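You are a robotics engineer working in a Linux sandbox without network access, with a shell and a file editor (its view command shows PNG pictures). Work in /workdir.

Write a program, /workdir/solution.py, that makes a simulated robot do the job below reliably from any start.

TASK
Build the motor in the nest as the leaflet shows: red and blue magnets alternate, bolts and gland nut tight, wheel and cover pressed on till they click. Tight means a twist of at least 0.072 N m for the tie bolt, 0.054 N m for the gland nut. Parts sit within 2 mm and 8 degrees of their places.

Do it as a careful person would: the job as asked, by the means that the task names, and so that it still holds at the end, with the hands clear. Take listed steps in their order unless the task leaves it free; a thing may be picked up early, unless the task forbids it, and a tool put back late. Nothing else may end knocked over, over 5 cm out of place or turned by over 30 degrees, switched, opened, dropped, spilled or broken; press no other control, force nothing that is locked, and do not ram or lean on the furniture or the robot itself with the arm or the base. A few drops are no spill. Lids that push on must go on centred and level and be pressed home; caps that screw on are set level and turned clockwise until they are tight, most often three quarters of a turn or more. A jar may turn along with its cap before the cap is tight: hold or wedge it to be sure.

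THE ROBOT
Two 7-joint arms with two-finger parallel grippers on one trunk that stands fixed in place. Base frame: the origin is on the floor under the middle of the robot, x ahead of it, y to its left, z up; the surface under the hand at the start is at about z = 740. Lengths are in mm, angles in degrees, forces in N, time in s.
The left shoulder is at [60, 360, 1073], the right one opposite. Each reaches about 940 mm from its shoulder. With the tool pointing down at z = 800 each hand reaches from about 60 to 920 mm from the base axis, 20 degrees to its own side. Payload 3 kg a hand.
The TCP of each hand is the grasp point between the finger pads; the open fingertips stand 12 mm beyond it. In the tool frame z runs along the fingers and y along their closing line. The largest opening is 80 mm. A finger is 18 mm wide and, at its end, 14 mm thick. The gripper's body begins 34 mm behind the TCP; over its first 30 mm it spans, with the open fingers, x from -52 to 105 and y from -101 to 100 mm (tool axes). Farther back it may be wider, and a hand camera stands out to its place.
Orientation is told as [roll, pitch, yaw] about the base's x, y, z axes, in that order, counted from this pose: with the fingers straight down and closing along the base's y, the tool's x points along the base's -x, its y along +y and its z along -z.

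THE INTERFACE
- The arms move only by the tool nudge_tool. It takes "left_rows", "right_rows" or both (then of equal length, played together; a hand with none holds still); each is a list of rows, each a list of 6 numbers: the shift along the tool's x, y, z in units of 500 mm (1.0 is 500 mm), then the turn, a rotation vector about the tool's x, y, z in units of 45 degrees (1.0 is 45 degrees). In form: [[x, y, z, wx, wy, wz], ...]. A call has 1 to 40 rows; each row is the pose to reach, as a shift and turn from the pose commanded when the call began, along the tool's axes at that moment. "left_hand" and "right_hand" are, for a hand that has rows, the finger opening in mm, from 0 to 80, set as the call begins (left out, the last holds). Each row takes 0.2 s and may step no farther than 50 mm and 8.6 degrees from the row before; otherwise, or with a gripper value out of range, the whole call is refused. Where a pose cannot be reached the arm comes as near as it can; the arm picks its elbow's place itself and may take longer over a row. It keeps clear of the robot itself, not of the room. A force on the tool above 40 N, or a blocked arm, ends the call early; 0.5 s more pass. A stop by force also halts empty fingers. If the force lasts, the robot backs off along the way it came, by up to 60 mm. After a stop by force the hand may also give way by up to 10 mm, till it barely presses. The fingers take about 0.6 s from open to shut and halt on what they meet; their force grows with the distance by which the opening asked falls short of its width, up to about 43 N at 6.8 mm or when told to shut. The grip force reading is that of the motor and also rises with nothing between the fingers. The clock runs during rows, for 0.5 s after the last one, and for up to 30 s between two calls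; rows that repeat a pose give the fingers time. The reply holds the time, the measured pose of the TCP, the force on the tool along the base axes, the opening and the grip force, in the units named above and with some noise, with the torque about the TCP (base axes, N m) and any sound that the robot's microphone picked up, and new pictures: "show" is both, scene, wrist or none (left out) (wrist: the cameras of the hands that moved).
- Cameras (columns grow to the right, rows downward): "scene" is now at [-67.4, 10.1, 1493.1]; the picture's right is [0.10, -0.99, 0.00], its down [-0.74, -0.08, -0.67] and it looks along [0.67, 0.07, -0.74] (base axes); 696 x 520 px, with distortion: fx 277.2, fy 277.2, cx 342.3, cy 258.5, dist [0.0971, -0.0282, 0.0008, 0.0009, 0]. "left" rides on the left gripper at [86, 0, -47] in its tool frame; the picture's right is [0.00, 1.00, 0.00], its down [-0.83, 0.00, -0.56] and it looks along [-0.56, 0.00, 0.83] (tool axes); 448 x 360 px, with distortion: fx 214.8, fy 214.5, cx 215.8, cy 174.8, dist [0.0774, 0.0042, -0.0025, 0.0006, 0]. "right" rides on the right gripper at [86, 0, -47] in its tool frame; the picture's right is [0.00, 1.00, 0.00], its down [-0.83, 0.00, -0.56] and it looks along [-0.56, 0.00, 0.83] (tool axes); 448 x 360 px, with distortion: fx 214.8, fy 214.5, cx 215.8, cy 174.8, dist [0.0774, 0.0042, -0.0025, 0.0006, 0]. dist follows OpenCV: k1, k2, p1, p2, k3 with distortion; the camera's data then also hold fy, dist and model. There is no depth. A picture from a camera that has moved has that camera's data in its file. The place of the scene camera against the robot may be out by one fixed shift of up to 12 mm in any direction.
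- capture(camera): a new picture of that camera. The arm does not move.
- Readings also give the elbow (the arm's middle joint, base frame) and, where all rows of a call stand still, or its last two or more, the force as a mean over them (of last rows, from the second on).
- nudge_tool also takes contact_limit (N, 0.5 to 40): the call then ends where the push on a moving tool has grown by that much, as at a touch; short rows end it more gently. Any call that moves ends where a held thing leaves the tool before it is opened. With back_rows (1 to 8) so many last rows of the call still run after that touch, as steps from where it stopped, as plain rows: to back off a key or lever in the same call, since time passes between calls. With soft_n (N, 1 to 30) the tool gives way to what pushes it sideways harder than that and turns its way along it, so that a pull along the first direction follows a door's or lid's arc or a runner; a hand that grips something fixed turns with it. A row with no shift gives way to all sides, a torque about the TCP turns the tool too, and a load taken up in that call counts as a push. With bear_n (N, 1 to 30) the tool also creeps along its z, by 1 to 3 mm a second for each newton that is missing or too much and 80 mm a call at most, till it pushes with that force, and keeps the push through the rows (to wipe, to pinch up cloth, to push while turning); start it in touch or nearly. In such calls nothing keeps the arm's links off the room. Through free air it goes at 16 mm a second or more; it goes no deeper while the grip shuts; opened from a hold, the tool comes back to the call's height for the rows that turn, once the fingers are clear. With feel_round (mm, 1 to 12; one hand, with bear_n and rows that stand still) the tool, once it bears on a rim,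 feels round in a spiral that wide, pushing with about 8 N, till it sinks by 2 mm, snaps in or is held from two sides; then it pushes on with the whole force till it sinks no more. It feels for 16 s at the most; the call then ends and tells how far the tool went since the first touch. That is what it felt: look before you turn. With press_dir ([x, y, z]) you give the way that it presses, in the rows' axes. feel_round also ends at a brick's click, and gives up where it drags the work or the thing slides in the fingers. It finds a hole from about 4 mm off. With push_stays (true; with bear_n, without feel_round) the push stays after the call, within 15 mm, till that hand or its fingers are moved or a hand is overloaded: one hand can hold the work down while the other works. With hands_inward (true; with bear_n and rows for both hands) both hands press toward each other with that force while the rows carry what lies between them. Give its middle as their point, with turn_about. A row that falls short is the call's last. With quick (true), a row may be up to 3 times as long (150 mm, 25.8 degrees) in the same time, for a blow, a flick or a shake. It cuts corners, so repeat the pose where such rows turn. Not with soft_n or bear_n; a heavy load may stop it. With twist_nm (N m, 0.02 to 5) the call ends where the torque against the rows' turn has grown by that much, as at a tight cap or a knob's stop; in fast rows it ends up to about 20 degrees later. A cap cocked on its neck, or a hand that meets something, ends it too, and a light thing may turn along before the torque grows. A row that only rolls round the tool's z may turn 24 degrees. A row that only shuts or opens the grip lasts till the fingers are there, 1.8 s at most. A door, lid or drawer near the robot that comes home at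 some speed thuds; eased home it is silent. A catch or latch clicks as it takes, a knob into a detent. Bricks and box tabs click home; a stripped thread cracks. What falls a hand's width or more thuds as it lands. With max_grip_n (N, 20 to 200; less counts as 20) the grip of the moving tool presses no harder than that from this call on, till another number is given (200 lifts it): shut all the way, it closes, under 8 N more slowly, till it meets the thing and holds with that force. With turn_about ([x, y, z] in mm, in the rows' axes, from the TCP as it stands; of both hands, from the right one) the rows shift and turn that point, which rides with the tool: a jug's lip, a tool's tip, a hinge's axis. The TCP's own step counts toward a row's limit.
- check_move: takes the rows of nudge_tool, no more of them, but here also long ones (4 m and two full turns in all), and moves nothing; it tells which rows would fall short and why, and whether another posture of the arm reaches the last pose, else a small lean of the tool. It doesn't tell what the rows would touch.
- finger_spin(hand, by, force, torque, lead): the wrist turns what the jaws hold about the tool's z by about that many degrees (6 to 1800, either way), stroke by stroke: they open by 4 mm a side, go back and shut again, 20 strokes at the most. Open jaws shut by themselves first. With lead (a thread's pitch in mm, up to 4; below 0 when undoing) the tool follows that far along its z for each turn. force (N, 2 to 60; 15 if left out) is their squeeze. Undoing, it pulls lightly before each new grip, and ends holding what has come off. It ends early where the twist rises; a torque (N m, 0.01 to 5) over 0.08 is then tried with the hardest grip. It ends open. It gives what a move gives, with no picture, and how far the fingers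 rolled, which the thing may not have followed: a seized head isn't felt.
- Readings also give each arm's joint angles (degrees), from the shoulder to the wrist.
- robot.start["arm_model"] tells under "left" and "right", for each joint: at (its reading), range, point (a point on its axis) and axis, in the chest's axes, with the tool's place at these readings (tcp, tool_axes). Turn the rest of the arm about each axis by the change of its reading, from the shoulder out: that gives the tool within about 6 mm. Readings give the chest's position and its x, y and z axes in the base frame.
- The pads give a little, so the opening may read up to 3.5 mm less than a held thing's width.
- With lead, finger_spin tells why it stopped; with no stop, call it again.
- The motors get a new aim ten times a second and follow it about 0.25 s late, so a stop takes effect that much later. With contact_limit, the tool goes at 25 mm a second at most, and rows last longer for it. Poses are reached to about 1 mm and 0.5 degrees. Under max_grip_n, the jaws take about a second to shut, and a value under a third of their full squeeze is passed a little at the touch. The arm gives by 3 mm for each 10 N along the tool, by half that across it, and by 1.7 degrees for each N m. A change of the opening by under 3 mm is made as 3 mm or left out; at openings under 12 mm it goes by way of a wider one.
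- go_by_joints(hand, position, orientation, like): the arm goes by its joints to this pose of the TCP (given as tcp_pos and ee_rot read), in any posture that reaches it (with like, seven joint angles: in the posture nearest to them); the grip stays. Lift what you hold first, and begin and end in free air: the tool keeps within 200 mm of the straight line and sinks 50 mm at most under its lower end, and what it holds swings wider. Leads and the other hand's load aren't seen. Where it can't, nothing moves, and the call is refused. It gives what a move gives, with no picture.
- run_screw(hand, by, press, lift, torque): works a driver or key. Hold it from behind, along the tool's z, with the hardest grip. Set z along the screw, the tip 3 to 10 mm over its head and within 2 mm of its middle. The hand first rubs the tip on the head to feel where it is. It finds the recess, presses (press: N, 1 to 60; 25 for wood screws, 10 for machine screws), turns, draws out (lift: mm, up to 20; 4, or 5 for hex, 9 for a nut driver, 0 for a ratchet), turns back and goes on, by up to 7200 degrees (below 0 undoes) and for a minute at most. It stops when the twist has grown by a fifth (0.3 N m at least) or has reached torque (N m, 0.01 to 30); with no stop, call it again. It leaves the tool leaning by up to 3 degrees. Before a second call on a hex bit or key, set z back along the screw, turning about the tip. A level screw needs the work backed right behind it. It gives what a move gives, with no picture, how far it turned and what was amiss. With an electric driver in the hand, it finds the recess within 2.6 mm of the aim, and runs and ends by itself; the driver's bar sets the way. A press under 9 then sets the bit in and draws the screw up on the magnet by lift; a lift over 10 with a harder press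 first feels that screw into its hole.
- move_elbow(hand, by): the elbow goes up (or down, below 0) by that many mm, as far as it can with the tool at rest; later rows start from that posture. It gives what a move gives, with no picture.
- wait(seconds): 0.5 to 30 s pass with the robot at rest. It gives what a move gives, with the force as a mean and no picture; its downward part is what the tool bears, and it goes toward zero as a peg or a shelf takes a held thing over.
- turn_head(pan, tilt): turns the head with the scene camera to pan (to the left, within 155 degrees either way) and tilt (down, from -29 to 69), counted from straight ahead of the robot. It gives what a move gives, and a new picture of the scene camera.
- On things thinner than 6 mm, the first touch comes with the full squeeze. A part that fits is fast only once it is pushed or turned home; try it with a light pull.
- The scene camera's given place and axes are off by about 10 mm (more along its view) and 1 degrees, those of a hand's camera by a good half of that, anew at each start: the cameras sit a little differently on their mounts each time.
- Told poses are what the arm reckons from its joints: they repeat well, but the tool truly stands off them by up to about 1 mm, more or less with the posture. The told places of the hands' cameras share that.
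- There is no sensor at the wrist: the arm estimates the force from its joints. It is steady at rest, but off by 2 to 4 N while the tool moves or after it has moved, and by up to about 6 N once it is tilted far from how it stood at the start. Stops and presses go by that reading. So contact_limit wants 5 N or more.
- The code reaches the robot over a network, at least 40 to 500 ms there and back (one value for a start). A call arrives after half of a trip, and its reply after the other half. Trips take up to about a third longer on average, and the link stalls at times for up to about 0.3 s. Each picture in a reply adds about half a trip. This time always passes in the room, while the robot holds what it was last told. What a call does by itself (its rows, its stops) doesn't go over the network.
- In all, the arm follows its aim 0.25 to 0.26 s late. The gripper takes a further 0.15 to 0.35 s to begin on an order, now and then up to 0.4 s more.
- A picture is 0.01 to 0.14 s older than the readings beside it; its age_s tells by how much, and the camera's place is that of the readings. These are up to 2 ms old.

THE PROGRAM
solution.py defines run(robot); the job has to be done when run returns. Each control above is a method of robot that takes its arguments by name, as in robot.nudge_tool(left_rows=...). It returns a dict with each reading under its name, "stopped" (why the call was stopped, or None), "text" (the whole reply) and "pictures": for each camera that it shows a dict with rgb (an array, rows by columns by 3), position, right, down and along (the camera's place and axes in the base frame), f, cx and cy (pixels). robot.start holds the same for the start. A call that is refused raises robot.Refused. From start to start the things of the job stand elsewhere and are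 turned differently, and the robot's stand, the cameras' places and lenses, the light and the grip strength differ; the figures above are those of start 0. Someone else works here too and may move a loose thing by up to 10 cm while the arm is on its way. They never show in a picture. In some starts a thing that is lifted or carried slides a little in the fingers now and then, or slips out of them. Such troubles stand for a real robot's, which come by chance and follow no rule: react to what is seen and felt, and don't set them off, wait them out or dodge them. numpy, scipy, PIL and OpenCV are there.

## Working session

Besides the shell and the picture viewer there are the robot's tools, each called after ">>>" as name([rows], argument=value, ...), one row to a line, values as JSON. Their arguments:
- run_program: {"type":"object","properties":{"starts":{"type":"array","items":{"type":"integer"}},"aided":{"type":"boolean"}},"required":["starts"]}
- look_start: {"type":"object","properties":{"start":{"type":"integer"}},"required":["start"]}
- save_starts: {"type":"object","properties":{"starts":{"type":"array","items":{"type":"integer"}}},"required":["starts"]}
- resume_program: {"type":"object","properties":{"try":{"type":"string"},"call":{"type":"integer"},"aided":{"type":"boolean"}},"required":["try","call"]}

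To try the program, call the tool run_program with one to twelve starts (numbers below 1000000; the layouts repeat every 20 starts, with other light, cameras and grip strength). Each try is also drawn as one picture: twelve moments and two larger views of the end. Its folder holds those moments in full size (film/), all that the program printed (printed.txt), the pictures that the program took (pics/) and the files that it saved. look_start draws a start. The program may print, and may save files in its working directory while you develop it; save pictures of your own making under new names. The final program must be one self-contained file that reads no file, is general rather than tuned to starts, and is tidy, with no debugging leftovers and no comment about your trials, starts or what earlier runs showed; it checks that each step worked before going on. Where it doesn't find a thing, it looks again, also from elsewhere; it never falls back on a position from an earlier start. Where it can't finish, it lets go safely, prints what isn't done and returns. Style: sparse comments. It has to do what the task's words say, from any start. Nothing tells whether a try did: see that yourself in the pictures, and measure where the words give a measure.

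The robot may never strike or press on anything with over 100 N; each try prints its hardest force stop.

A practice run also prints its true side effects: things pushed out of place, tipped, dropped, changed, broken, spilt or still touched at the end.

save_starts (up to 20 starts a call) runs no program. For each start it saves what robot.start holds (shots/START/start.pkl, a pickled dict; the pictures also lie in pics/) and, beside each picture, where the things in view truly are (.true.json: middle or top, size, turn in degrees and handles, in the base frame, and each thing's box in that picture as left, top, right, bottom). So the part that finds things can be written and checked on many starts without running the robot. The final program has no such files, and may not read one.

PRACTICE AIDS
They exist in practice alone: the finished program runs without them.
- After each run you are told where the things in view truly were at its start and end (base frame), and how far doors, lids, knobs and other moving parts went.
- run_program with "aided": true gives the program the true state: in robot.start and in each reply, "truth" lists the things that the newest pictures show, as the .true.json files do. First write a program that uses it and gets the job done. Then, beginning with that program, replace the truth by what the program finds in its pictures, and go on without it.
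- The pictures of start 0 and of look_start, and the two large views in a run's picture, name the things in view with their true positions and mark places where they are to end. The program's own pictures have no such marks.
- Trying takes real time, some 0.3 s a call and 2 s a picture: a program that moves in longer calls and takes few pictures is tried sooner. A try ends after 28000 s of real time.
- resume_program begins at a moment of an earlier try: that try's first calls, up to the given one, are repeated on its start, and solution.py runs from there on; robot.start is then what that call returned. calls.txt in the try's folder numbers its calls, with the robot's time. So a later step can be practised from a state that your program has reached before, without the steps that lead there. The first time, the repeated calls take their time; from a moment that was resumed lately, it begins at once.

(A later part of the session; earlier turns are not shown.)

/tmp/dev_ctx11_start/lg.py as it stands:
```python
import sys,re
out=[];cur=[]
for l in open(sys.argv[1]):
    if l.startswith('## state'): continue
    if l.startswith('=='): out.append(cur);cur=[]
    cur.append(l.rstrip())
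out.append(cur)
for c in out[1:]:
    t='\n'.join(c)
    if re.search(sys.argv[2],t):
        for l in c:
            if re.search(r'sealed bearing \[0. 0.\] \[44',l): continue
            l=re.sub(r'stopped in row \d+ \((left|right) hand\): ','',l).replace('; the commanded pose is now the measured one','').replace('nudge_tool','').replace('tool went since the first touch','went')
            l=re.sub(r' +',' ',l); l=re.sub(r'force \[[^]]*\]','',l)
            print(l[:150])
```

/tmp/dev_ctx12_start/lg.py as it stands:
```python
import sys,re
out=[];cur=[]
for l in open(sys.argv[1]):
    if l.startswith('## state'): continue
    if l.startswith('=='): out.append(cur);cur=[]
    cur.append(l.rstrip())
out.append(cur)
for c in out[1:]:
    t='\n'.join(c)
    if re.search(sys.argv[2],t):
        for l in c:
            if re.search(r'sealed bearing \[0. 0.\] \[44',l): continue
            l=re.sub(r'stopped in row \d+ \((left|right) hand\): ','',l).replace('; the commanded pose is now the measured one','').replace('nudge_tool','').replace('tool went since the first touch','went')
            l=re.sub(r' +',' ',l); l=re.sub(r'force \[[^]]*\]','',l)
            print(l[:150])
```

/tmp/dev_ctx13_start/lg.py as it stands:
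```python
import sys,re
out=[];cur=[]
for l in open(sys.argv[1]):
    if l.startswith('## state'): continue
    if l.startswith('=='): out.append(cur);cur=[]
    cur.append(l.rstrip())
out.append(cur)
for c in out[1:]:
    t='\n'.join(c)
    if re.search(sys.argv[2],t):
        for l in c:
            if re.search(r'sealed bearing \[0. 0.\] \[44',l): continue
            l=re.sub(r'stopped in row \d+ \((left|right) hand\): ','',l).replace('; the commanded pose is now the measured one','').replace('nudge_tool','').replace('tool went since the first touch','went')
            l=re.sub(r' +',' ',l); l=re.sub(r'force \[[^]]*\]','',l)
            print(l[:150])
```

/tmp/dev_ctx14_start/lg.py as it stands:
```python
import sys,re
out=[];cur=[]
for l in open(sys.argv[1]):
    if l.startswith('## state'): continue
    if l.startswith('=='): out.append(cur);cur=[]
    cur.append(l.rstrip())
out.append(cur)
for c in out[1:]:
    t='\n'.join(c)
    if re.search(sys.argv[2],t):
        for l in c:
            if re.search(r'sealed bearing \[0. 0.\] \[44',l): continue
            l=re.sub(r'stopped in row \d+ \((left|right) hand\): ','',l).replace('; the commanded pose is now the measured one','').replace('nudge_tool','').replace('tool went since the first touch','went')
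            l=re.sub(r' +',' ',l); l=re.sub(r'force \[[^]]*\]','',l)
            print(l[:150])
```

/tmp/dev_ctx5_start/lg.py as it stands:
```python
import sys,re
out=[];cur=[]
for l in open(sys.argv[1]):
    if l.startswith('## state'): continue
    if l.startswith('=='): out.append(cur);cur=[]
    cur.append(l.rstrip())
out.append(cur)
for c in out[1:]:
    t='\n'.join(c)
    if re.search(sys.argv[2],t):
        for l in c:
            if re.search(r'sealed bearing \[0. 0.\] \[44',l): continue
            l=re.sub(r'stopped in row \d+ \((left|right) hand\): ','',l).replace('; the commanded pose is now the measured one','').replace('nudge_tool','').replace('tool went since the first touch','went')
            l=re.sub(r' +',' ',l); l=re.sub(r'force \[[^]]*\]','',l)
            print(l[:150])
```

```bash
cd /workdir/dev; cat v8_job.py; cat sh.py
```

```text
# ---------------------------------------------------------------- the job

def spiral(k, step):
    return step * np.sqrt(k) * np.array([np.cos(2.4 * k), np.sin(2.4 * k)])


class Job(Hands):
    def holding(self, part):
        return next((arm for arm in self.arms if arm.part is part), None)

    def holder(self, part):
        """The arm that holds the part from above, once it is fetched."""
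        driver, arm = self.parts["driver"], self.holding(part)
        if arm and not (arm.hold.placing and lean(arm.grasp) < 45):
            self.set_aside(arm)
        if part is not driver and not self.holding(part):
            self.rake(part)
            self.put_back(driver)
        return self.holding(part) or self.fetch(part)

    def rake(self, part):
        """Where the part lies in a tight spot, pushes it out over the mat with the driver's bit."""
        driver, known = self.parts["driver"], {}
        if part.lost or apply(part.pose, part.shape.points)[:, 2].min() > TABLE + 3 or self.trouble(part, part.pose) < 30:
            return
        if not self.holding(driver) and not any(self.stroke(part, p.arm, p.grasp, known) for p in self.picks(driver)[:1]):
            return
        arm, span = self.holder(driver), 7
        for _ in range(24):
            view = self.look(arm, self.viewpoint(arm, self.face(part), heading(arm.tool), 270, 7, part))
            self.check_grasp(arm, view)
            view.blockers.append((DRIVER, arm.load))
            part.lost = not self.confirm(part, [view], span, 0.4)
            stroke = None if part.lost else self.stroke(part, arm, arm.grasp, known)
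            if stroke is None:
                return
            (T, way), span = stroke, 16
            self.travel(arm, shifted(T, z=part.shape.height + 6), rest=2)
            arm.move(shifted(T, z=-5), step=4, contact_limit=6, rest=2)
            if arm.tool[2, 3] < T[2, 3]:
                T = shifted(T, z=arm.tool[2, 3] - T[2, 3] + 0.8)
                arm.move(shifted(T, *way * (STROKE + 3.5)), contact_limit=9, rest=1)
                part.pose = shifted(part.pose, *way * max(0, (arm.tool - T)[:3, 3] @ way - 5))
                arm.move(shifted(arm.target, *-2.5 * way))

    def lower(self, arm, T, entry):
        """Goes down to T, the part meeting the motor that far over it; returns how far above T the hand was stopped."""
        for _ in range(3):
            before = arm.force[2]
            stopped = arm.move(T, contact_limit=7, rest=2)
            height = arm.tool[2, 3] - T[2, 3]
            if not stopped or height < 1 or arm.force[2] - before > 3 or entry - 5 < height < entry + 1:
                break
        return height

    def sink(self, arm, T):
        """Takes the part down to T as far as the fingers allow. Where it catches on a rim, it is pushed a little harder,
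        then felt in; if that fails too, it is lifted clear and the answer is false."""
        part, drop = arm.part, self.drop(arm.part, [T], arm.hold)[0]
        limit = max(drop + 1.2, part.loose)
        arm.move(shifted(T, z=part.entry + 2), step=12, rest=2)
        height = drop + self.lower(arm, shifted(T, z=drop), part.entry - drop)
        for options in ({}, {"feel_round": 2.5}):
            if height > limit:
                arm.bear(8 if options else 11, 3, **options)
                caught, height = height, arm.tool[2, 3] - T[2, 3]
                if limit < height < caught - 3:
                    height = drop + self.lower(arm, shifted(arm.target, z=drop - height), -9)
        if -3 < height <= limit and apart(arm.tool, T) < 4.5:
            return True
        arm.move(shifted(arm.target, z=max(4, part.entry + 6 - height)), step=6)
        return False

    def insert(self, arm):
        """Brings the held part down into its place, as far as the fingers allow; returns that place."""
        part, misses = arm.part, 0
        for attempt in range(6):
            (cost, *_), (goal, *_) = self.placements(arm, part, arm.grasp, arm.hold, arm.tool)
            if not np.isfinite(cost):
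                break
            before = arm.grasp
            view = self.look(arm, shifted(goal, z=part.entry + (38 if part.shape is MAGNET else 9)) @ arm.grasp)
            if not self.check_grasp(arm, view, attempt > 0) and part.shape is not DRIVER:
                break
            if np.abs(untwist(inv(before) @ arm.grasp)).max() > 3:
                continue
            if part.shape is MAGNET and misses:
                rotor, turn = self.parts["rotor"], inv(self.goal(part)) @ goal
                self.follow(rotor, [view], [(MAGNET, arm.load)])
                goal = self.goal(part) @ turn
            if part.shape is BOLT:
                hole = settle([view], BOLT_HOLE, goal, (0.8, 0.8, 0.03, 0.03, 0.03, 0.03), [(BOLT, arm.load)], windows=(2.5, 2, 1.5))
                goal = hole.pose if hole.score > 0.5 else goal
            if self.sink(arm, shifted(goal, *spiral(misses, 1.0)) @ arm.grasp):
                return goal
            misses += 1
        if not (part.slender and self.hand_over(arm)):
            self.set_aside(arm)
        raise Trouble(f"the {part.name} did not go in")

    def press(self, arm, part, force):
        """Presses the part down with the fingertips."""
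        poses = np.array([pose(*part.pose[:3, 3], yaw) @ DOWN for yaw in heading(arm.tool) + np.arange(0, 360, 30)])
        poses[:, 2, 3] += self.rise(spread(poses, fingers(part.press).skin(3)), 0, 0)
        T = poses[np.argmin(arm.strain(poses) + 0.02 * np.abs(arm.swing(poses) - arm.swing(arm.tool)))]
        arm.move(shifted(arm.target, z=max(0, T[2, 3] + 10 - arm.target[2, 3])), step=8, rest=2)
        arm.move(shifted(T, z=10), gap=part.press, rest=4)
        if arm.gap > part.press + 4:
            arm.grip(arm.gap + 10)
            raise Trouble(f"the fingers did not shut over the {part.name}")
        arm.move(shifted(T, z=-1), step=2, contact_limit=6, rest=2)
        arm.bear(force, 6)
        height = arm.tool[2, 3] - T[2, 3]
        arm.move(shifted(arm.target, z=8), step=4)
        return height

    def inspect(self, arm, part):
        """Looks at the part from two sides and tells whether it sits in its place."""
        point = self.face(part) + UP * 6
        first = self.viewpoint(arm, point, heading(arm.tool), 110, 30, *self.parts.values())
        views = [self.look(arm, first, 80),
                 self.look(arm, self.viewpoint(arm, point, self.sideways(arm, first), 110, 30, *self.parts.values()))]
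        if part.onto:
            self.follow(self.parts[part.onto], views, self.around(point, self.parts[part.onto]))
        if part.shape is MAGNET:
            part.pose, part.lost = self.goal(part), not self.in_slot(part, views)
            return not part.lost
        others = self.around(point, part)
        if part.shape is ROTOR:
            self.follow(part, views, others, 45)
        goal = part.pose
        seated = settle(views, part.shape, goal, (0.7, 0.7, 0.7, 1, 1, 3), others)
        tilts = [goal] + [about(part.middle, 9 * np.r_[way, 0]) @ goal for way in Disc(1).p[::3]]
        T = scan(views, part.shape, [shifted(T, z=z) for T in tilts for z in (4, 12)], lattice(3, 1.5, range(-3, 5)), others)[0][1]
        askew = settle(views, part.shape, T, (1.5, 1.5, 2, 5, 5, 3), others)
        off = untwist(inv(goal) @ askew.pose)
        sunk = apply(inv(goal) @ askew.pose, part.shape.points)[:, 2].min() < -0.8
        tilted = np.linalg.norm(off[3:5]) > 6 and not (part.slender or sunk or part.press)
        if askew.score > max(0.5, seated.score + 0.08) and askew.count > max(30, 0.8 * seated.count) and (off[2] > 2.5 or tilted):
            part.pose = askew.pose
            return False
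        part.lost = seated.score < 0.42 or self.uncovered(part, views)
        if part.period:
            part.pose = shifted(seated.pose, z=goal[2, 3] - seated.pose[2, 3])
        if part.plug and not part.lost:
            self.orient(part, views)
        return not part.lost and abs(wrap(yaw_of(inv(goal) @ part.pose))) < 6.5

    def choose_slot(self, magnet):
        """Gives the magnet the next free slot of its colour: blue on the nest's x axis, red on its y axis."""
        views = self.look_round(self.face(magnet), 115, 1, magnet)
        magnet.lost = not self.confirm(magnet, views, 7)
        points = apply(magnet.pose, [(x, 0, z) for x in (-3, 0, 3) for z in range(3, 29, 2)])
        red = self.redness(views, points[unhidden(points, views[0].camera[:3, 3], self.around(points[0], magnet))])
        if magnet.lost or abs(red) < 0.25:
            raise Trouble(f"the {magnet.name} does not show its colour")
        taken = [p.seat[:2, 3] for p in self.parts.values() if p.fitted and p.shape is MAGNET]
        free = [s for s in range(int(red > 0), 4, 2) if not any(np.allclose(SLOTS[s], place) for place in taken)]
        if not free:
            raise Trouble(f"there is no slot left for the {magnet.name}")
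        magnet.seat, magnet.colour = pose(*SLOTS[free[0]], 59, 90 * (free[0] + 1)), np.sign(red)

    def in_place(self, part, high=2.0):
        """Whether the part has already come to its place, or no more than so high over it."""
        if part.lost:
            self.find(part)
        if part.pose is None or part.seat is None:
            return False
        offs = [inv(self.goal(part)) @ P for P in self.guises(part)]
        return any(apart(off, np.eye(4)) < 2.5 and off[2, 3] < high and tilt_of(off) < 6
                   and (not part.period or abs(wrap(yaw_of(off), part.period)) < 6.5) for off in offs)

    def bring(self, part):
        """Gets the part to its place, unless it is there, and returns the arm that is at work there."""
        if not self.in_place(part):
            if part.shape is MAGNET and part.pose is not None:
                self.choose_slot(part)
            arm = self.holder(part)
            clicks, goal = arm.clicks, self.insert(arm)
            if part.shape in (WHEEL, COVER) and arm.clicks == clicks:
                arm.bear(28, 8)
            part.fast = arm.clicks > clicks
            self.let_go(arm, goal)
            return arm
        arm = min(self.arms, key=lambda a: np.linalg.norm(a.shoulder - part.middle))
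        self.send_home(self.other(arm))
        self.travel(arm, pose(*self.face(part) + UP * 70, arm.bearing(part.pose)) @ DOWN)
        part.pose = self.goal(part)
        return arm

    def fit(self, part):
        arm = self.bring(part)
        proud = self.press(arm, part, 10) if part.press is not None else 0
        if not self.inspect(arm, part) or proud > 2.5:
            part.pose = shifted(self.goal(part), z=proud) if proud > 2.5 else part.pose
            raise Trouble(f"the {part.name} does not sit in its place")

    def click_on(self, part):
        arm = self.bring(part)
        clicks = arm.clicks
        proud = 0 if part.fast else self.press(arm, part, 35)
        part.fast |= arm.clicks > clicks
        if not self.inspect(arm, part) or not part.fast:
            part.pose = shifted(self.goal(part), z=max(2.5, proud)) if not (part.fast or part.lost) else part.pose
            raise Trouble(f"the {part.name} has not clicked home")

    def screw_on(self, nut):
        there = self.in_place(nut, nut.loose)
        arm = self.holder(nut)
        nut.pose, arm.part = self.goal(nut) if there else self.insert(arm), None
        for _ in range(4):
            nut.fast = "torque" in (arm.call("finger_spin", by=1200, force=15, torque=0.08, lead=1.25)["stopped"] or "")
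            if nut.fast:
                break
        if not self.inspect(arm, nut) or not nut.fast:
            raise Trouble("the gland nut is not tight")

    def square_up(self, rotor):
        """Turns the rotor so that its slots are square to the nest."""
        for _ in range(2):
            if abs(wrap(yaw_of(inv(self.goal(rotor)) @ rotor.pose), 90)) > 3:
                arm = self.fetch(rotor)
                turn = wrap(yaw_of(inv(self.goal(rotor)) @ arm.load), 90)
                arm.move(about(arm.load[:3, 3], -turn * UP) @ arm.target, rest=2)
                self.let_go(arm)
                self.inspect(arm, rotor)

    def tighten(self, bolt):
        arm, head = self.holder(self.parts["driver"]), apply(bolt.pose, (0, 0, 70))
        for attempt in range(5):
            tip = head + np.r_[spiral(attempt, 2.0), 6]
            self.check_grasp(arm, self.look(arm, shifted(self.driving(arm, arm.grasp, tip), z=12)), attempt > 0)
            arm.move(self.driving(arm, arm.grasp, tip), step=8, rest=2)
            clicks = arm.clicks
            arm.call("run_screw", by=3600, press=10, lift=4)
            if arm.clicks > clicks and arm.load[2, 3] < head[2] - 4.4:
                bolt.pose = shifted(bolt.pose, z=-3)
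                return
        raise Trouble(f"the {bolt.name} is not tight")

    def put_back(self, tool):
        if tool.lost:
            self.find(tool)
        if not self.holding(tool) and np.linalg.norm((tool.pose - self.goal(tool))[:3, 3]) < 8:
            return
        arm = self.holder(tool)
        self.let_go(arm, self.insert(arm))
        views = [self.look(arm, self.viewpoint(arm, self.face(tool), heading(arm.tool), 90, 40, tool), 80)]
        if not self.confirm(tool, views, 4):
            tool.lost = True
            raise Trouble(f"the {tool.name} is not back in its stand")

    def put_away(self, driver):
        """Rakes out the parts that are still to come while the driver is in the hand, and puts it back."""
        for part in self.parts.values():
            if self.holding(driver) and part.home is None and not part.fitted:
                self.rake(part)
        self.put_back(driver)

    def steps(self):
        """The leaflet's steps: what to do, with which part, and the words for it."""
        parts = list(self.parts.values())
        fits, bolts, (driver, board, wheel, cover, nut) = [(self.fit, p, "fitted") for p in parts[:-5]], parts[-9:-5], parts[-5:]
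        square = self.square_up, self.parts["rotor"], "set square"
        return [*fits[:3], square, *fits[3:7], square, *fits[7:],
                *((self.tighten, bolt, "tightened") for bolt in bolts), (self.put_away, driver, "put back"),
                (self.fit, board, "fitted"), (self.click_on, wheel, "pressed on"), (self.click_on, cover, "pressed on"),
                (self.screw_on, nut, "screwed on")]

    def persist(self, step, *arguments, tries=8):
        for _ in range(tries):
            try:
                step(*arguments)
                return True
            except (Trouble, self.robot.Refused) as trouble:
                print(trouble)
        return False

    def withdraw(self):
        for arm in self.arms:
            if arm.part is self.parts["driver"]:
                self.persist(self.put_back, arm.part, tries=1)
            if arm.part and not self.persist(self.set_aside, arm, tries=3):
                arm.move(shifted(arm.target, z=TABLE - arm.target[2, 3]), contact_limit=7)
                self.let_go(arm)
            self.send_home(arm)


def run(robot):
    job = Job(robot)
    steps = job.steps()
    if job.persist(job.survey, tries=2):
        while steps and job.persist(*steps[0][:2]):
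            steps.pop(0)[1].fitted = True
    if job.nest is not None:
        job.persist(job.withdraw, tries=3)
    print("not done: " + ", ".join(f"{part.name} {done}" for _, part, done in steps) if steps else "the motor is built")
import sys,re,subprocess
run,key=sys.argv[1],sys.argv[2]; n=int(sys.argv[3]) if len(sys.argv)>3 else 40; skip=int(sys.argv[4]) if len(sys.argv)>4 else 0
import glob; d=glob.glob(f'/workdir/runs/{run}*')[0]
L=subprocess.run(['python3','/workdir/dev/lg.py',d+'/log.txt',key],capture_output=True,text=True).stdout.splitlines()
i=next((k for k,l in enumerate(L) if 'DROPPED' in l or 'slipped' in l),0) if len(sys.argv)<6 else 0
out=[]
for l in L[i:]:
    l=re.sub(r' \[ ?-?\d\.\d* [^]]*\]','',l); l=re.sub(r' j \[.*','',l); l=re.sub(r' z-?\d+\.\.\d+','',l)
    if not out or l!=out[-1]: out.append(l)
print('\n'.join(x[:125] for x in out[skip:skip+n])); print('...',len(out))
```

```bash
cd /workdir/dev; python3 sh.py 041_start386 '== fit bolt 2' 45; echo; python3 sh.py 041_start386 '== fit bolt 4' 45
```

```text
DROPPED bolt 2 row 8 of 19 at (54.8,-68.1,134.6 y-5.7 t0.3)
 confirm v381 True 0.58 (37.5,-85.2,-0.2 y0.0 t0.2) TRUE[37, -86, 8] y106 t0
 recognise v383 165 0.48 (50.7,-82.3,27.0 y-178.7 t109.3) TRUE[21, -82, 15] y-90 t108
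 recognise v391 166 0.46 (50.8,-82.2,26.9 y-179.4 t108.6) TRUE[21, -82, 15] y-90 t108
 recognise v399 174 0.47 (51.0,-82.3,26.1 y-179.3 t108.6) TRUE[21, -82, 15] y-90 t108
 FOUND bolt 2 (50.7,-82.3,27.0 y-178.7 t109.3) TRUE[21, -82, 15] y-90 t108
 STROKE bolt 2 (50.7,-82.3,27.0 y-178.7 t109.3) (0, array([-0.31, -0.95, 0. ])) 15 False
 confirm v404 True 0.79 (100.9,-306.6,5.4 y0.0 t0.2) TRUE[101, -307, 159] y-90 t0
 confirm v405 True 0.75 (100.1,-307.2,5.6 y0.2 t0.3)
 confirm v405 True 0.75 (100.5,-307.0,6.0 y0.5 t0.2)
 gripped right (-0.1,0.0,199.2 y0.0 t179.9) lean 0 cost 3 gap 41.8
 in hand v409 0.71 0 load (71.3,-82.5,38.3 y0.6 t0.1)
 confirm v409 True 0.66 (55.0,-82.4,26.9 y-179.3 t109.3) TRUE[21, -82, 15] y-90 t108
 STROKE bolt 2 (55.0,-82.4,26.9 y-179.3 t109.3) None 15 False
 in hand v410 0.75 0 load (100.5,-305.6,78.9 y-0.2 t0.1)
 lowered to 1.2 (99.8,-307.1,6.2 y-0.2 t0.1) 
 sunk
 confirm v414 True 0.75 (101.0,-307.3,4.9 y-0.2 t0.5)
 confirm v415 True 0.54 (53.4,-81.0,27.2 y1.1 t109.4) TRUE[21, -82, 15] y-90 t108
 confirm v416 True 0.49 (54.2,-81.5,27.2 y1.3 t109.4) TRUE[21, -82, 15] y-90 t108
 confirm v416 True 0.5 (54.1,-81.3,27.5 y1.5 t109.4) TRUE[21, -82, 15] y-90 t108
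 gripped right (4.0,-0.0,3.1 y0.0 t55.1) lean 16 cost 52 gap 2.7
 held v422 0.64 leans 90.0 35.0 (-171.2,-115.0,91.2 y-65.0 t32.9) TRUE[-179, -98, 121] y-151 t34
 [427 ] left hand out of reach, approached as far as the arm can: row 1 (row 1: joint 1, 6 at its end (1 is at the shoulder);
 [431 ] left hand out of reach, approached as far as the arm can: row 4 (row 4: joint 5, 6 at its end (1 is at the shoulder);
 [432 ] left hand out of reach, approached as far as the arm can: row 1 (row 1: joint 5, 6 at its end (1 is at the shoulder);
the fingers were stopped short of the bolt 2
 ASIDE (-149.8,-116.9,10.9 y-30.4 t96.4)
 recognise v444 442 0.03 (-64.8,-21.5,1.8 y62.0 t40.0)
 recognise v449 178 0.53 (-210.2,-79.9,5.9 y-30.8 t91.3) TRUE[-180, -98, 3] y-120 t88
 FOUND bolt 2 (-210.2,-79.9,5.9 y-30.8 t91.3) TRUE[-180, -98, 3] y-120 t88
 confirm v453 True 0.51 (-211.0,-80.2,5.8 y149.4 t91.2) TRUE[-180, -98, 3] y-120 t88
 confirm v454 True 0.63 (-214.1,-77.5,5.7 y149.2 t91.3) TRUE[-180, -98, 3] y-120 t88
 confirm v454 True 0.47 (-214.3,-77.5,6.6 y149.5 t91.2) TRUE[-180, -98, 3] y-120 t88
the bolt 2 was not gripped well
 confirm v460 True 0.51 (-210.1,-79.5,5.7 y149.4 t91.2) TRUE[-180, -98, 3] y-120 t88
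 confirm v461 True 0.44 (-212.3,-78.0,5.7 y149.3 t91.2) TRUE[-180, -98, 3] y-120 t88
 confirm v462 True 0.62 (-213.5,-77.4,5.7 y149.2 t91.3) TRUE[-180, -98, 3] y-120 t88
 confirm v462 True 0.47 (-212.6,-77.8,7.0 y149.2 t91.2) TRUE[-180, -98, 3] y-120 t88
the bolt 2 was not gripped well
 confirm v468 True 0.44 (-212.3,-79.3,7.0 y149.6 t91.2) TRUE[-180, -98, 3] y-120 t88
 confirm v469 True 0.61 (-215.6,-76.7,6.9 y149.7 t91.3) TRUE[-180, -98, 3] y-120 t88
 confirm v469 True 0.48 (-212.0,-78.7,7.4 y149.6 t91.3) TRUE[-180, -98, 3] y-120 t88
the bolt 2 was not gripped well
... 44

DROPPED bolt 4 row 6 of 23 at (90.7,-171.4,65.0 y14.7 t0.2)
 confirm v498 False 0.24 (108.6,-197.0,4.1 y-0.0 t0.1)
 confirm v498 True 0.8 (37.5,-85.9,-0.7 y0.0 t0.4) TRUE[37, -86, 8] y106 t0
 recognise v500 25 0.11 (95.6,-123.5,67.8 y-119.8 t160.4) TRUE[95, -149, 49] y-172 t88
 recognise v504 9 0.11 (89.4,-84.4,46.9 y-84.0 t87.4) TRUE[95, -149, 49] y-172 t88
 recognise v526 23 0.01 (-66.5,-33.1,47.2 y63.6 t88.3) TRUE[-23, -24, 82] y-73 t0
 recognise v530 6 0.05 (-44.7,-24.0,6.9 y88.9 t71.4)
 recognise v534 1 0.0 (-61.5,-71.8,5.1 y89.6 t89.5) TRUE[-23, -24, 82] y-73 t0
 recognise v558 45 0.0 (-81.4,25.8,112.1 y-42.8 t88.2)
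the bolt 4 was not found
 confirm v567 False 0.24 (108.6,-196.7,4.2 y-0.0 t0.1)
 confirm v567 True 0.78 (37.5,-85.7,-0.5 y0.0 t0.5) TRUE[37, -86, 8] y106 t0
 recognise v574 23 0.13 (103.1,-179.9,48.1 y101.3 t88.3) TRUE[95, -149, 49] y-172 t88
 recognise v596 41 0.06 (-44.3,-41.9,6.3 y89.2 t69.6)
 recognise v605 2 0.0 (-99.8,-113.3,17.2 y-3.4 t88.4)
 recognise v628 47 0.09 (-44.0,-44.0,10.1 y89.8 t79.6)
the bolt 4 was not found
 confirm v637 False 0.17 (108.4,-201.7,4.2 y-0.0 t0.1)
 confirm v637 True 0.77 (37.3,-85.8,-0.6 y0.0 t0.4) TRUE[37, -86, 8] y106 t0
 recognise v640 25 0.09 (73.6,-159.9,0.4 y61.0 t45.8) TRUE[95, -149, 49] y-172 t88
 recognise v662 41 0.02 (-59.6,27.1,44.0 y-68.8 t88.1)
 recognise v685 39 0.06 (-44.2,-43.1,4.8 y89.3 t71.0)
the bolt 4 was not found
 confirm v694 False 0.24 (108.6,-196.5,4.2 y0.0 t0.1)
 confirm v694 True 0.8 (37.3,-85.7,-0.6 y0.0 t0.5) TRUE[37, -86, 8] y106 t0
 recognise v697 15 0.07 (89.9,-117.0,-0.6 y0.0 t0.2) TRUE[95, -149, 49] y-172 t88
TIME LIMIT
... 27
```

```bash
cd /workdir/dev; cat v6_plans.py; cat x7.py; cat dv.py
```

```text
# ---------------------------------------------------------------- choosing how to take things

STROKE = 20.0


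@functools.lru_cache(None)
def grasps(part, fine):
    """All tool poses, in the part's frame, at which only the pads touch it; their holds, flaws, and fitness for placing."""
    near, found = HAND_SKIN[np.linalg.norm(HAND_SKIN, axis=1) < 125], []
    upright_only = part.shape in (DRIVER, WHEEL, COVER, NUT)
    for hold, pitch in itertools.product(part.holds, range(-180, 180, 5 if fine else 10)):
        pads = fingers(round(hold.width + 2.5)).skin(4)
        corner = np.clip(6.5 * np.sin(np.radians(2 * pitch)), -5, 5) * (part.shape.height < 25 or hold.ends)
        offs = [(0, corner)]
        if fine:
            offs += [(k * hold.aside, corner) for k in (-1, -0.5, 0.5, 1)] if hold.aside else [(0, x) for x in (-5.5, -3, 3, 5.5)]
        for (aside, along), jaw in itertools.product(offs, hold.jaws or range(0, 360, 10 if fine else 15)):
            G = hold.frame @ pose(yaw=jaw) @ pose(aside, pitch=pitch) @ DOWN @ pose(along, 0, -hold.short - hold.out)
            if hold.jaws or not jaw:
                free = part.shape.distance(apply(G, pads)).min() > 0.2 and part.shape.distance(apply(G, near)).min() > 3
            if free:
                placing = hold.placing and (not pitch and not along if upright_only else abs(pitch) <= 15 and not aside)
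                found.append((G, hold, 0.3 * abs(aside) + 0.8 * abs(along - corner), placing))
    return tuple(np.array(column) for column in zip(*found))


def hand_gap(A, gap_a, poses, gap_b):
    """How much room there is between a hand at A and one at each of the poses; the fingers need less of it."""
    back = inv(A) @ np.asarray(poses)
    tips, body, mine = spread(back, fingers(round(gap_b)).skin(4)), spread(back, HAND_SKIN), fingers(round(gap_a))
    return np.min([mine.distance(tips).min(1) + 5, mine.distance(body).min(1)]
                  + [shape.distance(points).min(1) for shape in (PALM, CUFF) for points in (tips, body)], 0)


def pairings(part, grasp, hold, takeovers):
    """The takeovers that a hand with this grasp leaves room for: (this grasp, theirs, its hold, cost)."""
    for mine, (theirs, their_hold, cost) in itertools.product([grasp, part.flip @ grasp][:1 + part.flips], takeovers):
        room = hand_gap(mine, hold.girth + 7, [theirs @ pose(z=-d) for d in (0, 15, 40)], their_hold.girth + 13).min()
        if room > 6.5:
            yield mine, theirs, their_hold, cost + 0.5 * max(0, 14 - room)


def pushes(part, tight):
    """Where the driver's bit can be set beside the part, the ways to push from there, and the part's moves.
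    In a tight spot the bit is set closer, and a long part may be turned by its ends."""
    foot, axis, outline = np.r_[part.middle[:2], TABLE + 3], part.pose[:3, 2] * (1, 1, 0), hull(apply(part.pose, part.shape.points))
    ways, long = Disc(1).p @ np.eye(2, 3), part.shape.height > 60 and np.linalg.norm(axis) > 0.9
    if long:
        ways = np.vstack([*(-unit(axis), unit(axis))[:1 + tight], ways[np.abs(ways @ axis) < 0.7]])
    found = [(foot, way, pose(*STROKE * way)) for way in ways]
    for end, turn in itertools.product((-0.36, 0.36) if long and tight else (), (-UP, UP)):
        lever = end * part.shape.height * axis
        found.append((foot + lever, unit(np.cross(turn, lever)), about(foot - lever, turn * np.degrees(STROKE / 2 / np.linalg.norm(lever)))))
    spots, ways, moves = map(np.array, zip(*found))
    rays = spots[:, None] - ways[:, None] * np.arange(0, 70, 0.5)[:, None]
    return rays[np.arange(len(ways)), (outline.outside(rays) > (4.8 if tight else 6.5)).argmax(1)], ways, moves


class Plan:
    def __init__(self, cost, arm, part_pose, grasp, hold, placing, opening):
        self.cost, self.arm, self.pose, self.grasp, self.hold = cost, arm, part_pose, grasp, hold
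        self.placing, self.opening = placing, opening


class Planner(Sight):
    def guises(self, part):
        """The poses in which the part looks as it does now."""
        P = part.pose
        if not part.period and 6 < tilt_of(P) < 174:
            P = P @ pose(yaw=np.degrees(np.arctan2(P[2, 1], P[2, 0])))
        return [P, P @ part.flip] if part.flips else [P]

    def crowding(self, arm, poses, *without, care=1.0):
        """A cost for poses that bring the hand's body near to things."""
        cost, near = np.zeros(len(poses)), np.arange(len(poses))
        for side, above, price in ((15, 12, 3.0), (8, 5, 4.0), (4 * care, 2.5 * care, np.inf)):
            parts = [i[self.rise(arm.body(poses[i]), side, above, *without) > 0] for i in np.split(near, range(600, len(near), 600))
                     if len(i)]
            near = np.concatenate(parts) if parts else near
            cost[near] += price
        return cost

    def picks(self, part, fine=False, care=1.0):
        """The ways to take the part from where it lies, best first. If a fine search finds none, it is made again with
        less room to spare."""
        G, holds, flaws, placing = grasps(part, fine)
        plans, sunk = [], self.rise(spread([part.pose], part.shape.skin(4)), -2, 0, part)[0]
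        for P, hold in itertools.product(self.guises(part), part.holds):
            P = shifted(P, z=sunk if abs(sunk) < 1.2 else 0)
            T = P @ G
            chosen = np.flatnonzero((holds == hold) & (lean(T) < 43) & (np.abs(T[:, 2, 1]) < 0.45))
            if not len(chosen):
                continue
            T = T[chosen]
            tips = [self.rise(spread(T, fingers(round(gap)).skin(5)), 0.6, 0.6, part)
                    for gap in (hold.width, hold.girth + 6, hold.girth + 13)]
            palm = self.rise(spread(T, PALM.skin(11)), 5 * care, 2.8 * care, part)
            back = np.max([0 * palm, palm, *tips[:2]], 0) / np.cos(np.radians(lean(T)))
            T[:, :3, 3] -= back[:, None] * T[:, :3, 2]
            roomy = tips[2] < back + 0.1
            base = (0.9 * lean(T) + 2.0 * back + 3.0 * ~roomy + 40 * np.abs(T[:, 2, 1]) + flaws[chosen]
                    + 6.0 * (hold is not part.holds[0]) + 0.014 * hold.width ** 2 * hold.ends + 25 * (1 - care))
            base[hold.short + back > 12.1 - 0.5 * care] = np.inf
            for arm in self.arms:
                cost = base + arm.strain(T)
                ok = np.flatnonzero(np.isfinite(cost))
                cost[ok] += self.crowding(arm, T[ok], part, care=care)
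                plans += [Plan(cost[i], arm, P, inv(P) @ T[i], hold, placing[chosen[i]], hold.girth + (13 if roomy[i] else 6))
                          for i in ok if np.isfinite(cost[i])]
        return self.picks(part, True, 0.2) if fine and care == 1 and not plans else sorted(plans, key=lambda plan: plan.cost)

    def drop(self, part, poses, hold):
        """How far over its seat the part has to be let go to keep the fingertips off the motor."""
        return np.maximum(0, np.max([self.rise(spread(poses, fingers(round(gap)).skin(5)), 0.2, 0.7, part)
                                     for gap in (hold.width + 1, hold.girth + 6)], 0))

    def placements(self, arm, part, grasp, hold, start):
        """The cost of each way to put the part in with this grasp, and its goal; best first."""
        goals = np.array([self.goal(part) @ pose(yaw=a) for a in range(0, 360, part.period or 15)])
        T = goals @ grasp
        cost = arm.strain(T) + 0.01 * np.abs(arm.swing(T) - arm.swing(start))
        cost[arm.stretch(pose(z=part.entry + 10) @ T) > STRETCH] = np.inf
        ok = np.flatnonzero(np.isfinite(cost))
        if len(ok):
            drop = self.drop(part, T[ok], hold)
            T[ok, 2, 3] += drop
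            cost[ok] += np.where(drop > part.loose, np.inf, 0.7 * drop) + self.crowding(arm, T[ok], part)
        return np.sort(cost), goals[np.argsort(cost)]

    def direct_plan(self, part, picks):
        """The best of the picks from which the part can go straight into the motor."""
        best, least, cheapest = None, np.inf, np.inf
        for plan in [p for p in picks if p.placing][:150]:
            if plan.cost + cheapest > least + 3:
                break
            cost = self.placements(plan.arm, part, plan.grasp, plan.hold, plan.pose @ plan.grasp)[0][0]
            cheapest = min(cheapest, cost)
            if plan.cost + cost < least:
                best, least = plan, plan.cost + cost
        return best

    def takeovers(self, arm, part):
        """The straight grasps with which this arm can put the part in: (grasp, hold, cost)."""
        G, holds, _, placing = grasps(part, False)
        found = [(G[i], holds[i], self.placements(arm, part, G[i], holds[i], arm.home)[0][0])
                 for i in np.flatnonzero(placing & (G[:, 2, 2] < -0.999))]
        return [takeover for takeover in found if np.isfinite(takeover[2])]

    def meetings(self, arm, part, grasp, hold):
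        """Pairs of this hand's grasp and a plan for the other to take the part over in the air; best first."""
        other, plans = self.other(arm), []
        spots = [(x, y, TABLE + z) for x in (400, 460, 520) for y in (-70, 0, 70) for z in (75, 150, 230, 320)]
        turns = [pose(yaw=way) @ pose(roll=-arm.sign * tilt) @ pose(yaw=spin) @ DOWN
                 for way in (-25, 0, 25) for tilt in range(15, 91, 15) for spin in range(0, 360, 15)]
        A = np.array([shifted(R, *spot) for spot in spots for R in turns])
        A = A[np.isfinite(arm.strain(A))]
        for mine, theirs, their_hold, price in pairings(part, grasp, hold, self.takeovers(other, part)):
            B = A @ inv(mine) @ theirs
            cost = (arm.strain(A) + other.strain(B) + other.strain(B @ pose(z=-110)) + (lean(A) ** 2 + 1.5 * lean(B) ** 2) / 1500
                    + (A[:, 2, 3] - TABLE) / 15 + price)
            cost[(arm.sign * (arm.wrist(A) - other.wrist(B))[:, 1] < 250) | (lean(B) > 95)] = np.inf
            best = np.argsort(cost)[:60]
            best = best[np.isfinite(cost[best])]
            if len(best):
                load = spread(A[best] @ inv(mine), part.shape.skin(8))
                points = [load, arm.body(A[best]), *(other.body(B[best] @ pose(z=-d)) for d in (0, 55, 110))]
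                ups = np.maximum(self.rise(np.concatenate(points, 1), 25, 22, part), TABLE + 45 - load[..., 2].min(1)).clip(0)
                plans += [(mine, Plan(cost[k] + up / 15, other, shifted(A[k] @ inv(mine), z=up), theirs, their_hold, True,
                                      their_hold.girth + 13)) for k, up in zip(best, ups)]
        return sorted(plans, key=lambda pair: pair[1].cost)

    def driving(self, arm, grasp, tip):
        """The hand's pose that has the driver's tip at this point."""
        return min((arm.leaned(pose(*tip, yaw) @ grasp, tip, 14) for yaw in range(0, 360, 15)),
                   key=lambda T: arm.strain(T) + 0.2 * lean(T) + 0.03 * abs(arm.swing(T) - arm.swing(arm.tool)))

    def trouble(self, part, T, fine=False):
        """The cost of taking the part from the pose T, with the driver in its stand."""
        driver = self.parts["driver"]
        now, part.pose, driver.pose = (part.pose, driver.pose), T, self.goal(driver)
        picks = self.picks(part) or fine and self.picks(part, True)
        part.pose, driver.pose = now
        return picks[0].cost if picks else np.inf

    def stroke(self, part, arm, grasp, known, tight=False):
        """The first of the strokes with which the driver's bit can push the part to where it is easier to take:
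        the hand's pose and the way, or None. known keeps the costs of the places tried."""
        driver, skin, middle = self.parts["driver"], apply(part.pose, part.shape.skin(4)) + 2 * UP, part.middle
        tips, ways, moves = pushes(part, tight)
        far = tips.mean(0) + 45 * unit((middle - arm.shoulder) * (1, 1, 0))
        hand = shifted(self.driving(arm, grasp, far), *-far)

        def cell(S):
            return tuple(np.round(np.r_[apply(S, middle)[:2] / 16, 3 * (S @ part.pose)[:2, 2]]))

        here = cell(np.eye(4))
        known[here] = self.trouble(part, part.pose, True)
        best, least, places, seen = None, known[here] - 8, [(np.eye(4), None, 0)], {here}
        for S, first, count in places:
            if count == 13 or least < 14 + 2 * count or len(seen) > 500:
                break
            new = np.array([i for i, move in enumerate(moves) if cell(S @ move) not in seen], int)
            if len(new):
                new = new[self.rise(spread(S @ moves[new], skin), -0.7 if tight else 4, 0, part, driver) <= 0]
            for along in (0, STROKE / 2, STROKE):
                if len(new):
                    T = np.array([shifted(hand, *tip) for tip in apply(S, tips[new] + along * ways[new])])
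                    tool = np.concatenate([arm.body(T), spread(T @ inv(grasp), DRIVER.skin(5))], 1)
                    new = new[np.isfinite(arm.strain(T)) & (self.rise(tool, 1 if tight else 3, 1, part, driver) <= 0)]
            for i in new:
                there = cell(S @ moves[i])
                if there not in seen:
                    seen.add(there)
                    places.append((S @ moves[i], first or (shifted(hand, *tips[i]), ways[i]), count + 1))
                    if there not in known:
                        known[there] = self.trouble(part, S @ moves[i] @ part.pose)
                    if known[there] + 2 * count < least:
                        best, least = places[-1][1], known[there] + 2 * count
        return best if best or tight or known[here] < 70 else self.stroke(part, arm, grasp, known, True)
DROP=set(); FLIP=set(); RNG=[None]
_travel=Bench.travel
def travel(job, arm, T, gap=None, **o):
    if arm.part and arm.part.name in DROP and apart(arm.target,T)>60:
        DROP.discard(arm.part.name); arm.lift_elbow()
        rows=job.route(arm,T,arm.gap); k=min(int(RNG[0].integers(6,10) if arm.part.shape in (BOLT,DRIVER) else RNG[0].integers(3,8)),len(rows)-3)
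        arm.play(rows[:k]); part,arm.part=arm.part,None
        arm.play(rows[k:k+2],gap=arm.hold.girth+12)
        part.pose,part.lost=arm.load,True
        raise Trouble(f'DROPPED {part.name} row {k} of {len(rows)} at {rel(job,part.pose)}')
    return _travel(job,arm,T,gap,**o)
Bench.travel=travel
def flipped_takeovers(job, arm, part):
    G, holds, _, _ = grasps(part, False)
    return [(G[i], holds[i], 0.0) for i in np.flatnonzero((G[:,2,2] > 0.999) & (holds == part.holds[-1 if part.shape is STATOR else 0]))]
_insert=Job.insert
def insert(job, arm):
    part=arm.part
    if part.name in FLIP:
        FLIP.discard(part.name); print('TURNING OVER',part.name)
        job.takeovers=lambda *a: flipped_takeovers(job,*a); job.placements=lambda *a: ([0.0],None)
        try: ok=job.hand_over(arm)
        finally: del job.takeovers, job.placements
        if ok:
            job.set_aside(job.other(arm)); part.lost=True
            raise Trouble(f'DROPPED {part.name} row 0 turned over')
    return _insert(job,arm)
Job.insert=insert
ODDS=dict(flange=.1,bearing=.2,rotor=.35,magnet=.15,ring=.25,stator=.1,washer=.7,shield=.15,bolt=.3,driver=.12,board=.5,wheel=.3,cover=.3,nut=.3)
TURNS=dict()
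def run(robot):
  try:
    job=setup(robot); RNG[0]=np.random.default_rng(int(robot.start['pictures']['scene']['rgb'].astype(int).sum()))
    DROP.update(k for k in job.parts if RNG[0].random()<ODDS[tn(k)]); FLIP.update(k for k in job.parts if RNG[0].random()<TURNS.get(tn(k),0))
    say('drops:',', '.join(k for k in job.parts if k in DROP),'| flips:',', '.join(k for k in job.parts if k in FLIP))
    job.persist(job.survey,tries=2); failed=[]
    for step,part,_ in job.steps():
        if part.name in failed or step.__name__ in ('tighten','put_away') and 'driver' in failed: continue
        try: ok=job.persist(step,part,tries=5)
        except RuntimeError: ok=False; print('TIME LIMIT')
        except Exception as e: ok=False; traceback.print_exc(file=_LOG); say('ERR',repr(e))
        if not ok:
            part=job.parts['driver'] if step.__name__=='tighten' else part
            failed.append(part.name); say('FAILED',part.name,f't={job.robot.t:.0f}')
            if part.name in ('flange','rotor','stator','shield','cover'): break
            job.persist(job.withdraw,tries=2)
            if part.lost: part.pose=None
    job.persist(job.withdraw,tries=2); say('end',failed,f't={job.robot.t:.0f}')
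  except Exception as e: traceback.print_exc(file=_LOG); say('ERR',repr(e))
import pickle,os,glob,time
from PIL import Image, ImageDraw
HERE='/workdir/dev'
for f in sorted(f for f in os.listdir(HERE) if f[0]=='v' and f[1].isdigit() and f.endswith('.py')):
    exec(compile(open(os.path.join(HERE,f)).read(),f,'exec'))
np.set_printoptions(precision=2,suppress=True,linewidth=170)
def fmt(T): return f"({T[0,3]:.1f},{T[1,3]:.1f},{T[2,3]:.1f} y{yaw_of(T if T[2,2]>-.5 else T@DOWN):.1f} t{tilt_of(T):.1f})"
def rdir(run): return glob.glob(f'/workdir/runs/{run}*')[0]
def load(run,n):
    d=pickle.load(open(f'{rdir(run)}/view_{n:04d}.pkl','rb'))
    rgb=d['rgb'] if 'rgb' in d else cv2.imdecode(d['png'],1)
    t=d['told']
    v=View(dict(rgb=rgb,f=d['f'][0],fy=d['f'][1],cx=d['c'][0],cy=d['c'][1],dist=d['dist'],right=t[:3,0],down=t[:3,1],along=t[:3,2],position=t[:3,3]))
    v.camera=d['camera']; v.tool=d['tool']; v.blockers=[(fingers(round(d['gap']),1.0),v.tool)]; v.d=d; v.n=n
    return v
def numbers(run): return sorted(int(f[-8:-4]) for f in glob.glob(f'{rdir(run)}/view_*.pkl'))
class Fake:
    Refused=Exception
    def __init__(s,n=16): s.start=pickle.load(open(f'/workdir/shots/{n}/start.pkl','rb'))
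def job_at(v,layout=16):
    job=Job(Fake(layout)); job.nest=v.d['nest']
    for k,T in v.d['poses'].items(): job.parts[k].pose=T
    return job
def overlay(view,items,others=(),scale=4,half=None,lab='',gain=1.2,size=None,dots=True):
    pts=[visible_edges(view,sh,inv(view.camera)@T,others)[3] for sh,T in items]
    uv=np.vstack(pts+[view.project(apply(items[0][1],items[0][0].middle)[None])]); c=(uv.min(0)+uv.max(0))/2
    if half is None: half=int((uv.max(0)-uv.min(0)).max()/2+10)
    if size: scale=size/(2*half)
    u0,v0=np.round(c-half).astype(int)
    im=Image.fromarray(np.clip(view.image*gain,0,255).astype('uint8')).crop((u0,v0,u0+2*half,v0+2*half)).resize((int(2*half*scale),)*2,Image.BICUBIC)
    d=ImageDraw.Draw(im)
    for p,col in zip(pts if dots else [],[(255,0,255),(0,255,255),(255,255,0),(255,0,0)]*3):
        for u,v in (p-(u0,v0)+.5)*scale: d.rectangle([u-.5,v-.5,u+.5,v+.5],fill=col)
    im=im.rotate(180); ImageDraw.Draw(im).text((3,3),lab,fill=(255,255,0)); return im
def whole(v,lab='',gain=1.1,scale=1):
    im=Image.fromarray(np.clip(v.image*gain,0,255).astype('uint8')).rotate(180); im=im.resize((int(im.size[0]*scale),int(im.size[1]*scale))); ImageDraw.Draw(im).text((3,3),lab or str(getattr(v,'n','')),fill=(255,255,0)); return im
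def grid(ims,cols,out='/tmp/a.png'):
    w=max(i.size[0] for i in ims);h=max(i.size[1] for i in ims); W=Image.new('RGB',(w*min(cols,len(ims)),h*((len(ims)+cols-1)//cols)))
    for i,m in enumerate(ims): W.paste(m,((i%cols)*w,i//cols*h))
    W.save(out)
def dims(views,shape,T,others=(),window=2):
    A={}
    for v in views:
        Q=inv(v.camera)@T; P,N,ids,uv,n=visible_edges(v,shape,Q,others)
        r,w=nearest_edges(v,uv,n,window)
        a=((v.pixels(apply(Q,P+.01*N))-uv)*n).sum(1)/.01; b=((v.pixels(apply(Q,P+[0,0,.01]))-uv)*n).sum(1)/.01
        for i in set(ids):
            k=ids==i; A.setdefault(i,[]).append(np.c_[a[k],b[k],r[k],w[k],np.hypot(P[k,0],P[k,1]),P[k,2]])
    for i in sorted(A):
        M=np.vstack(A[i]); s=np.zeros(2)
        for _ in range(8):
            w=M[:,3]/(1+((M[:,2]-M[:,:2]@s)/.6)**2)**2; s=np.linalg.solve(M[:,:2].T@(M[:,:2]*w[:,None])+np.eye(2)*.5,M[:,:2].T@(w*M[:,2]))
        print(f'   curve {i} r~{M[:,4].mean():.1f} z~{M[:,5].mean():.1f} n={len(M)} dr={s[0]:+.2f} dz={s[1]:+.2f} w={M[:,3].mean():.2f} fit={w.mean():.2f}')
LOOSE=('flange','stator','shield','rotor','wheel','cover','gland nut')
LAY=pickle.load(open(HERE+'/layouts.pkl','rb')); NESTS=pickle.load(open(HERE+'/nests.pkl','rb'))
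def true_pose(layout,name):
    x,y,z,a=LAY[layout][name.split()[-1]]; return pose(x,y,z,a+(90 if name=='stator' else 0))
def survey_runs(): return [os.path.basename(d) for d in sorted(glob.glob('/workdir/runs/02[45]_*'))]
def survey_data(run):
    L=open(rdir(run)+'/log.txt').read().splitlines()
    close=[(np.array([float(x) for x in l[l.index('[')+1:l.index(']')].split()]),[int(x) for x in l[l.index(']')+1:].split()]) for l in L if l.startswith('close')]
    ns=numbers(run); return ns[8:14]+ns[22:28],close
def layout_job(lay):
    job=Job(Fake(lay)); job.nest=pose(*NESTS[lay]); job.leaflet=job.nest@pickle.load(open(HERE+'/leaflets.pkl','rb'))[lay]
    for k,p in job.parts.items(): p.pose=job.nest@p.home if p.home is not None else true_pose(lay,k)
    for i,s in zip((1,2,3,4),(1,3,0,2)): job.parts[f'magnet {i}'].seat=pose(*SLOTS[s],59,90*(s+1))
    return job
def state_job(run,n):
    d=pickle.load(open(f'{rdir(run)}/state_{n}.pkl','rb')); job=Job(Fake(int(run.split('start')[1])%20))
    for k, v in d['parts'].items(): job.parts[k].__dict__.update(v)
    job.__dict__.update(d['job'])
    for a, s in zip(job.arms, d['arms']):
        a.__dict__.update(s)
        if a.part: a.part = job.parts[a.part]
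        if isinstance(a.hold, dict): a.hold = next(h for h in (a.part.holds if a.part else [Hold(1,1)]) if not a.part or (h.width,h.short)==(a.hold['width'],a.hold['short']) or h is a.part.holds[-1])
    return job
```

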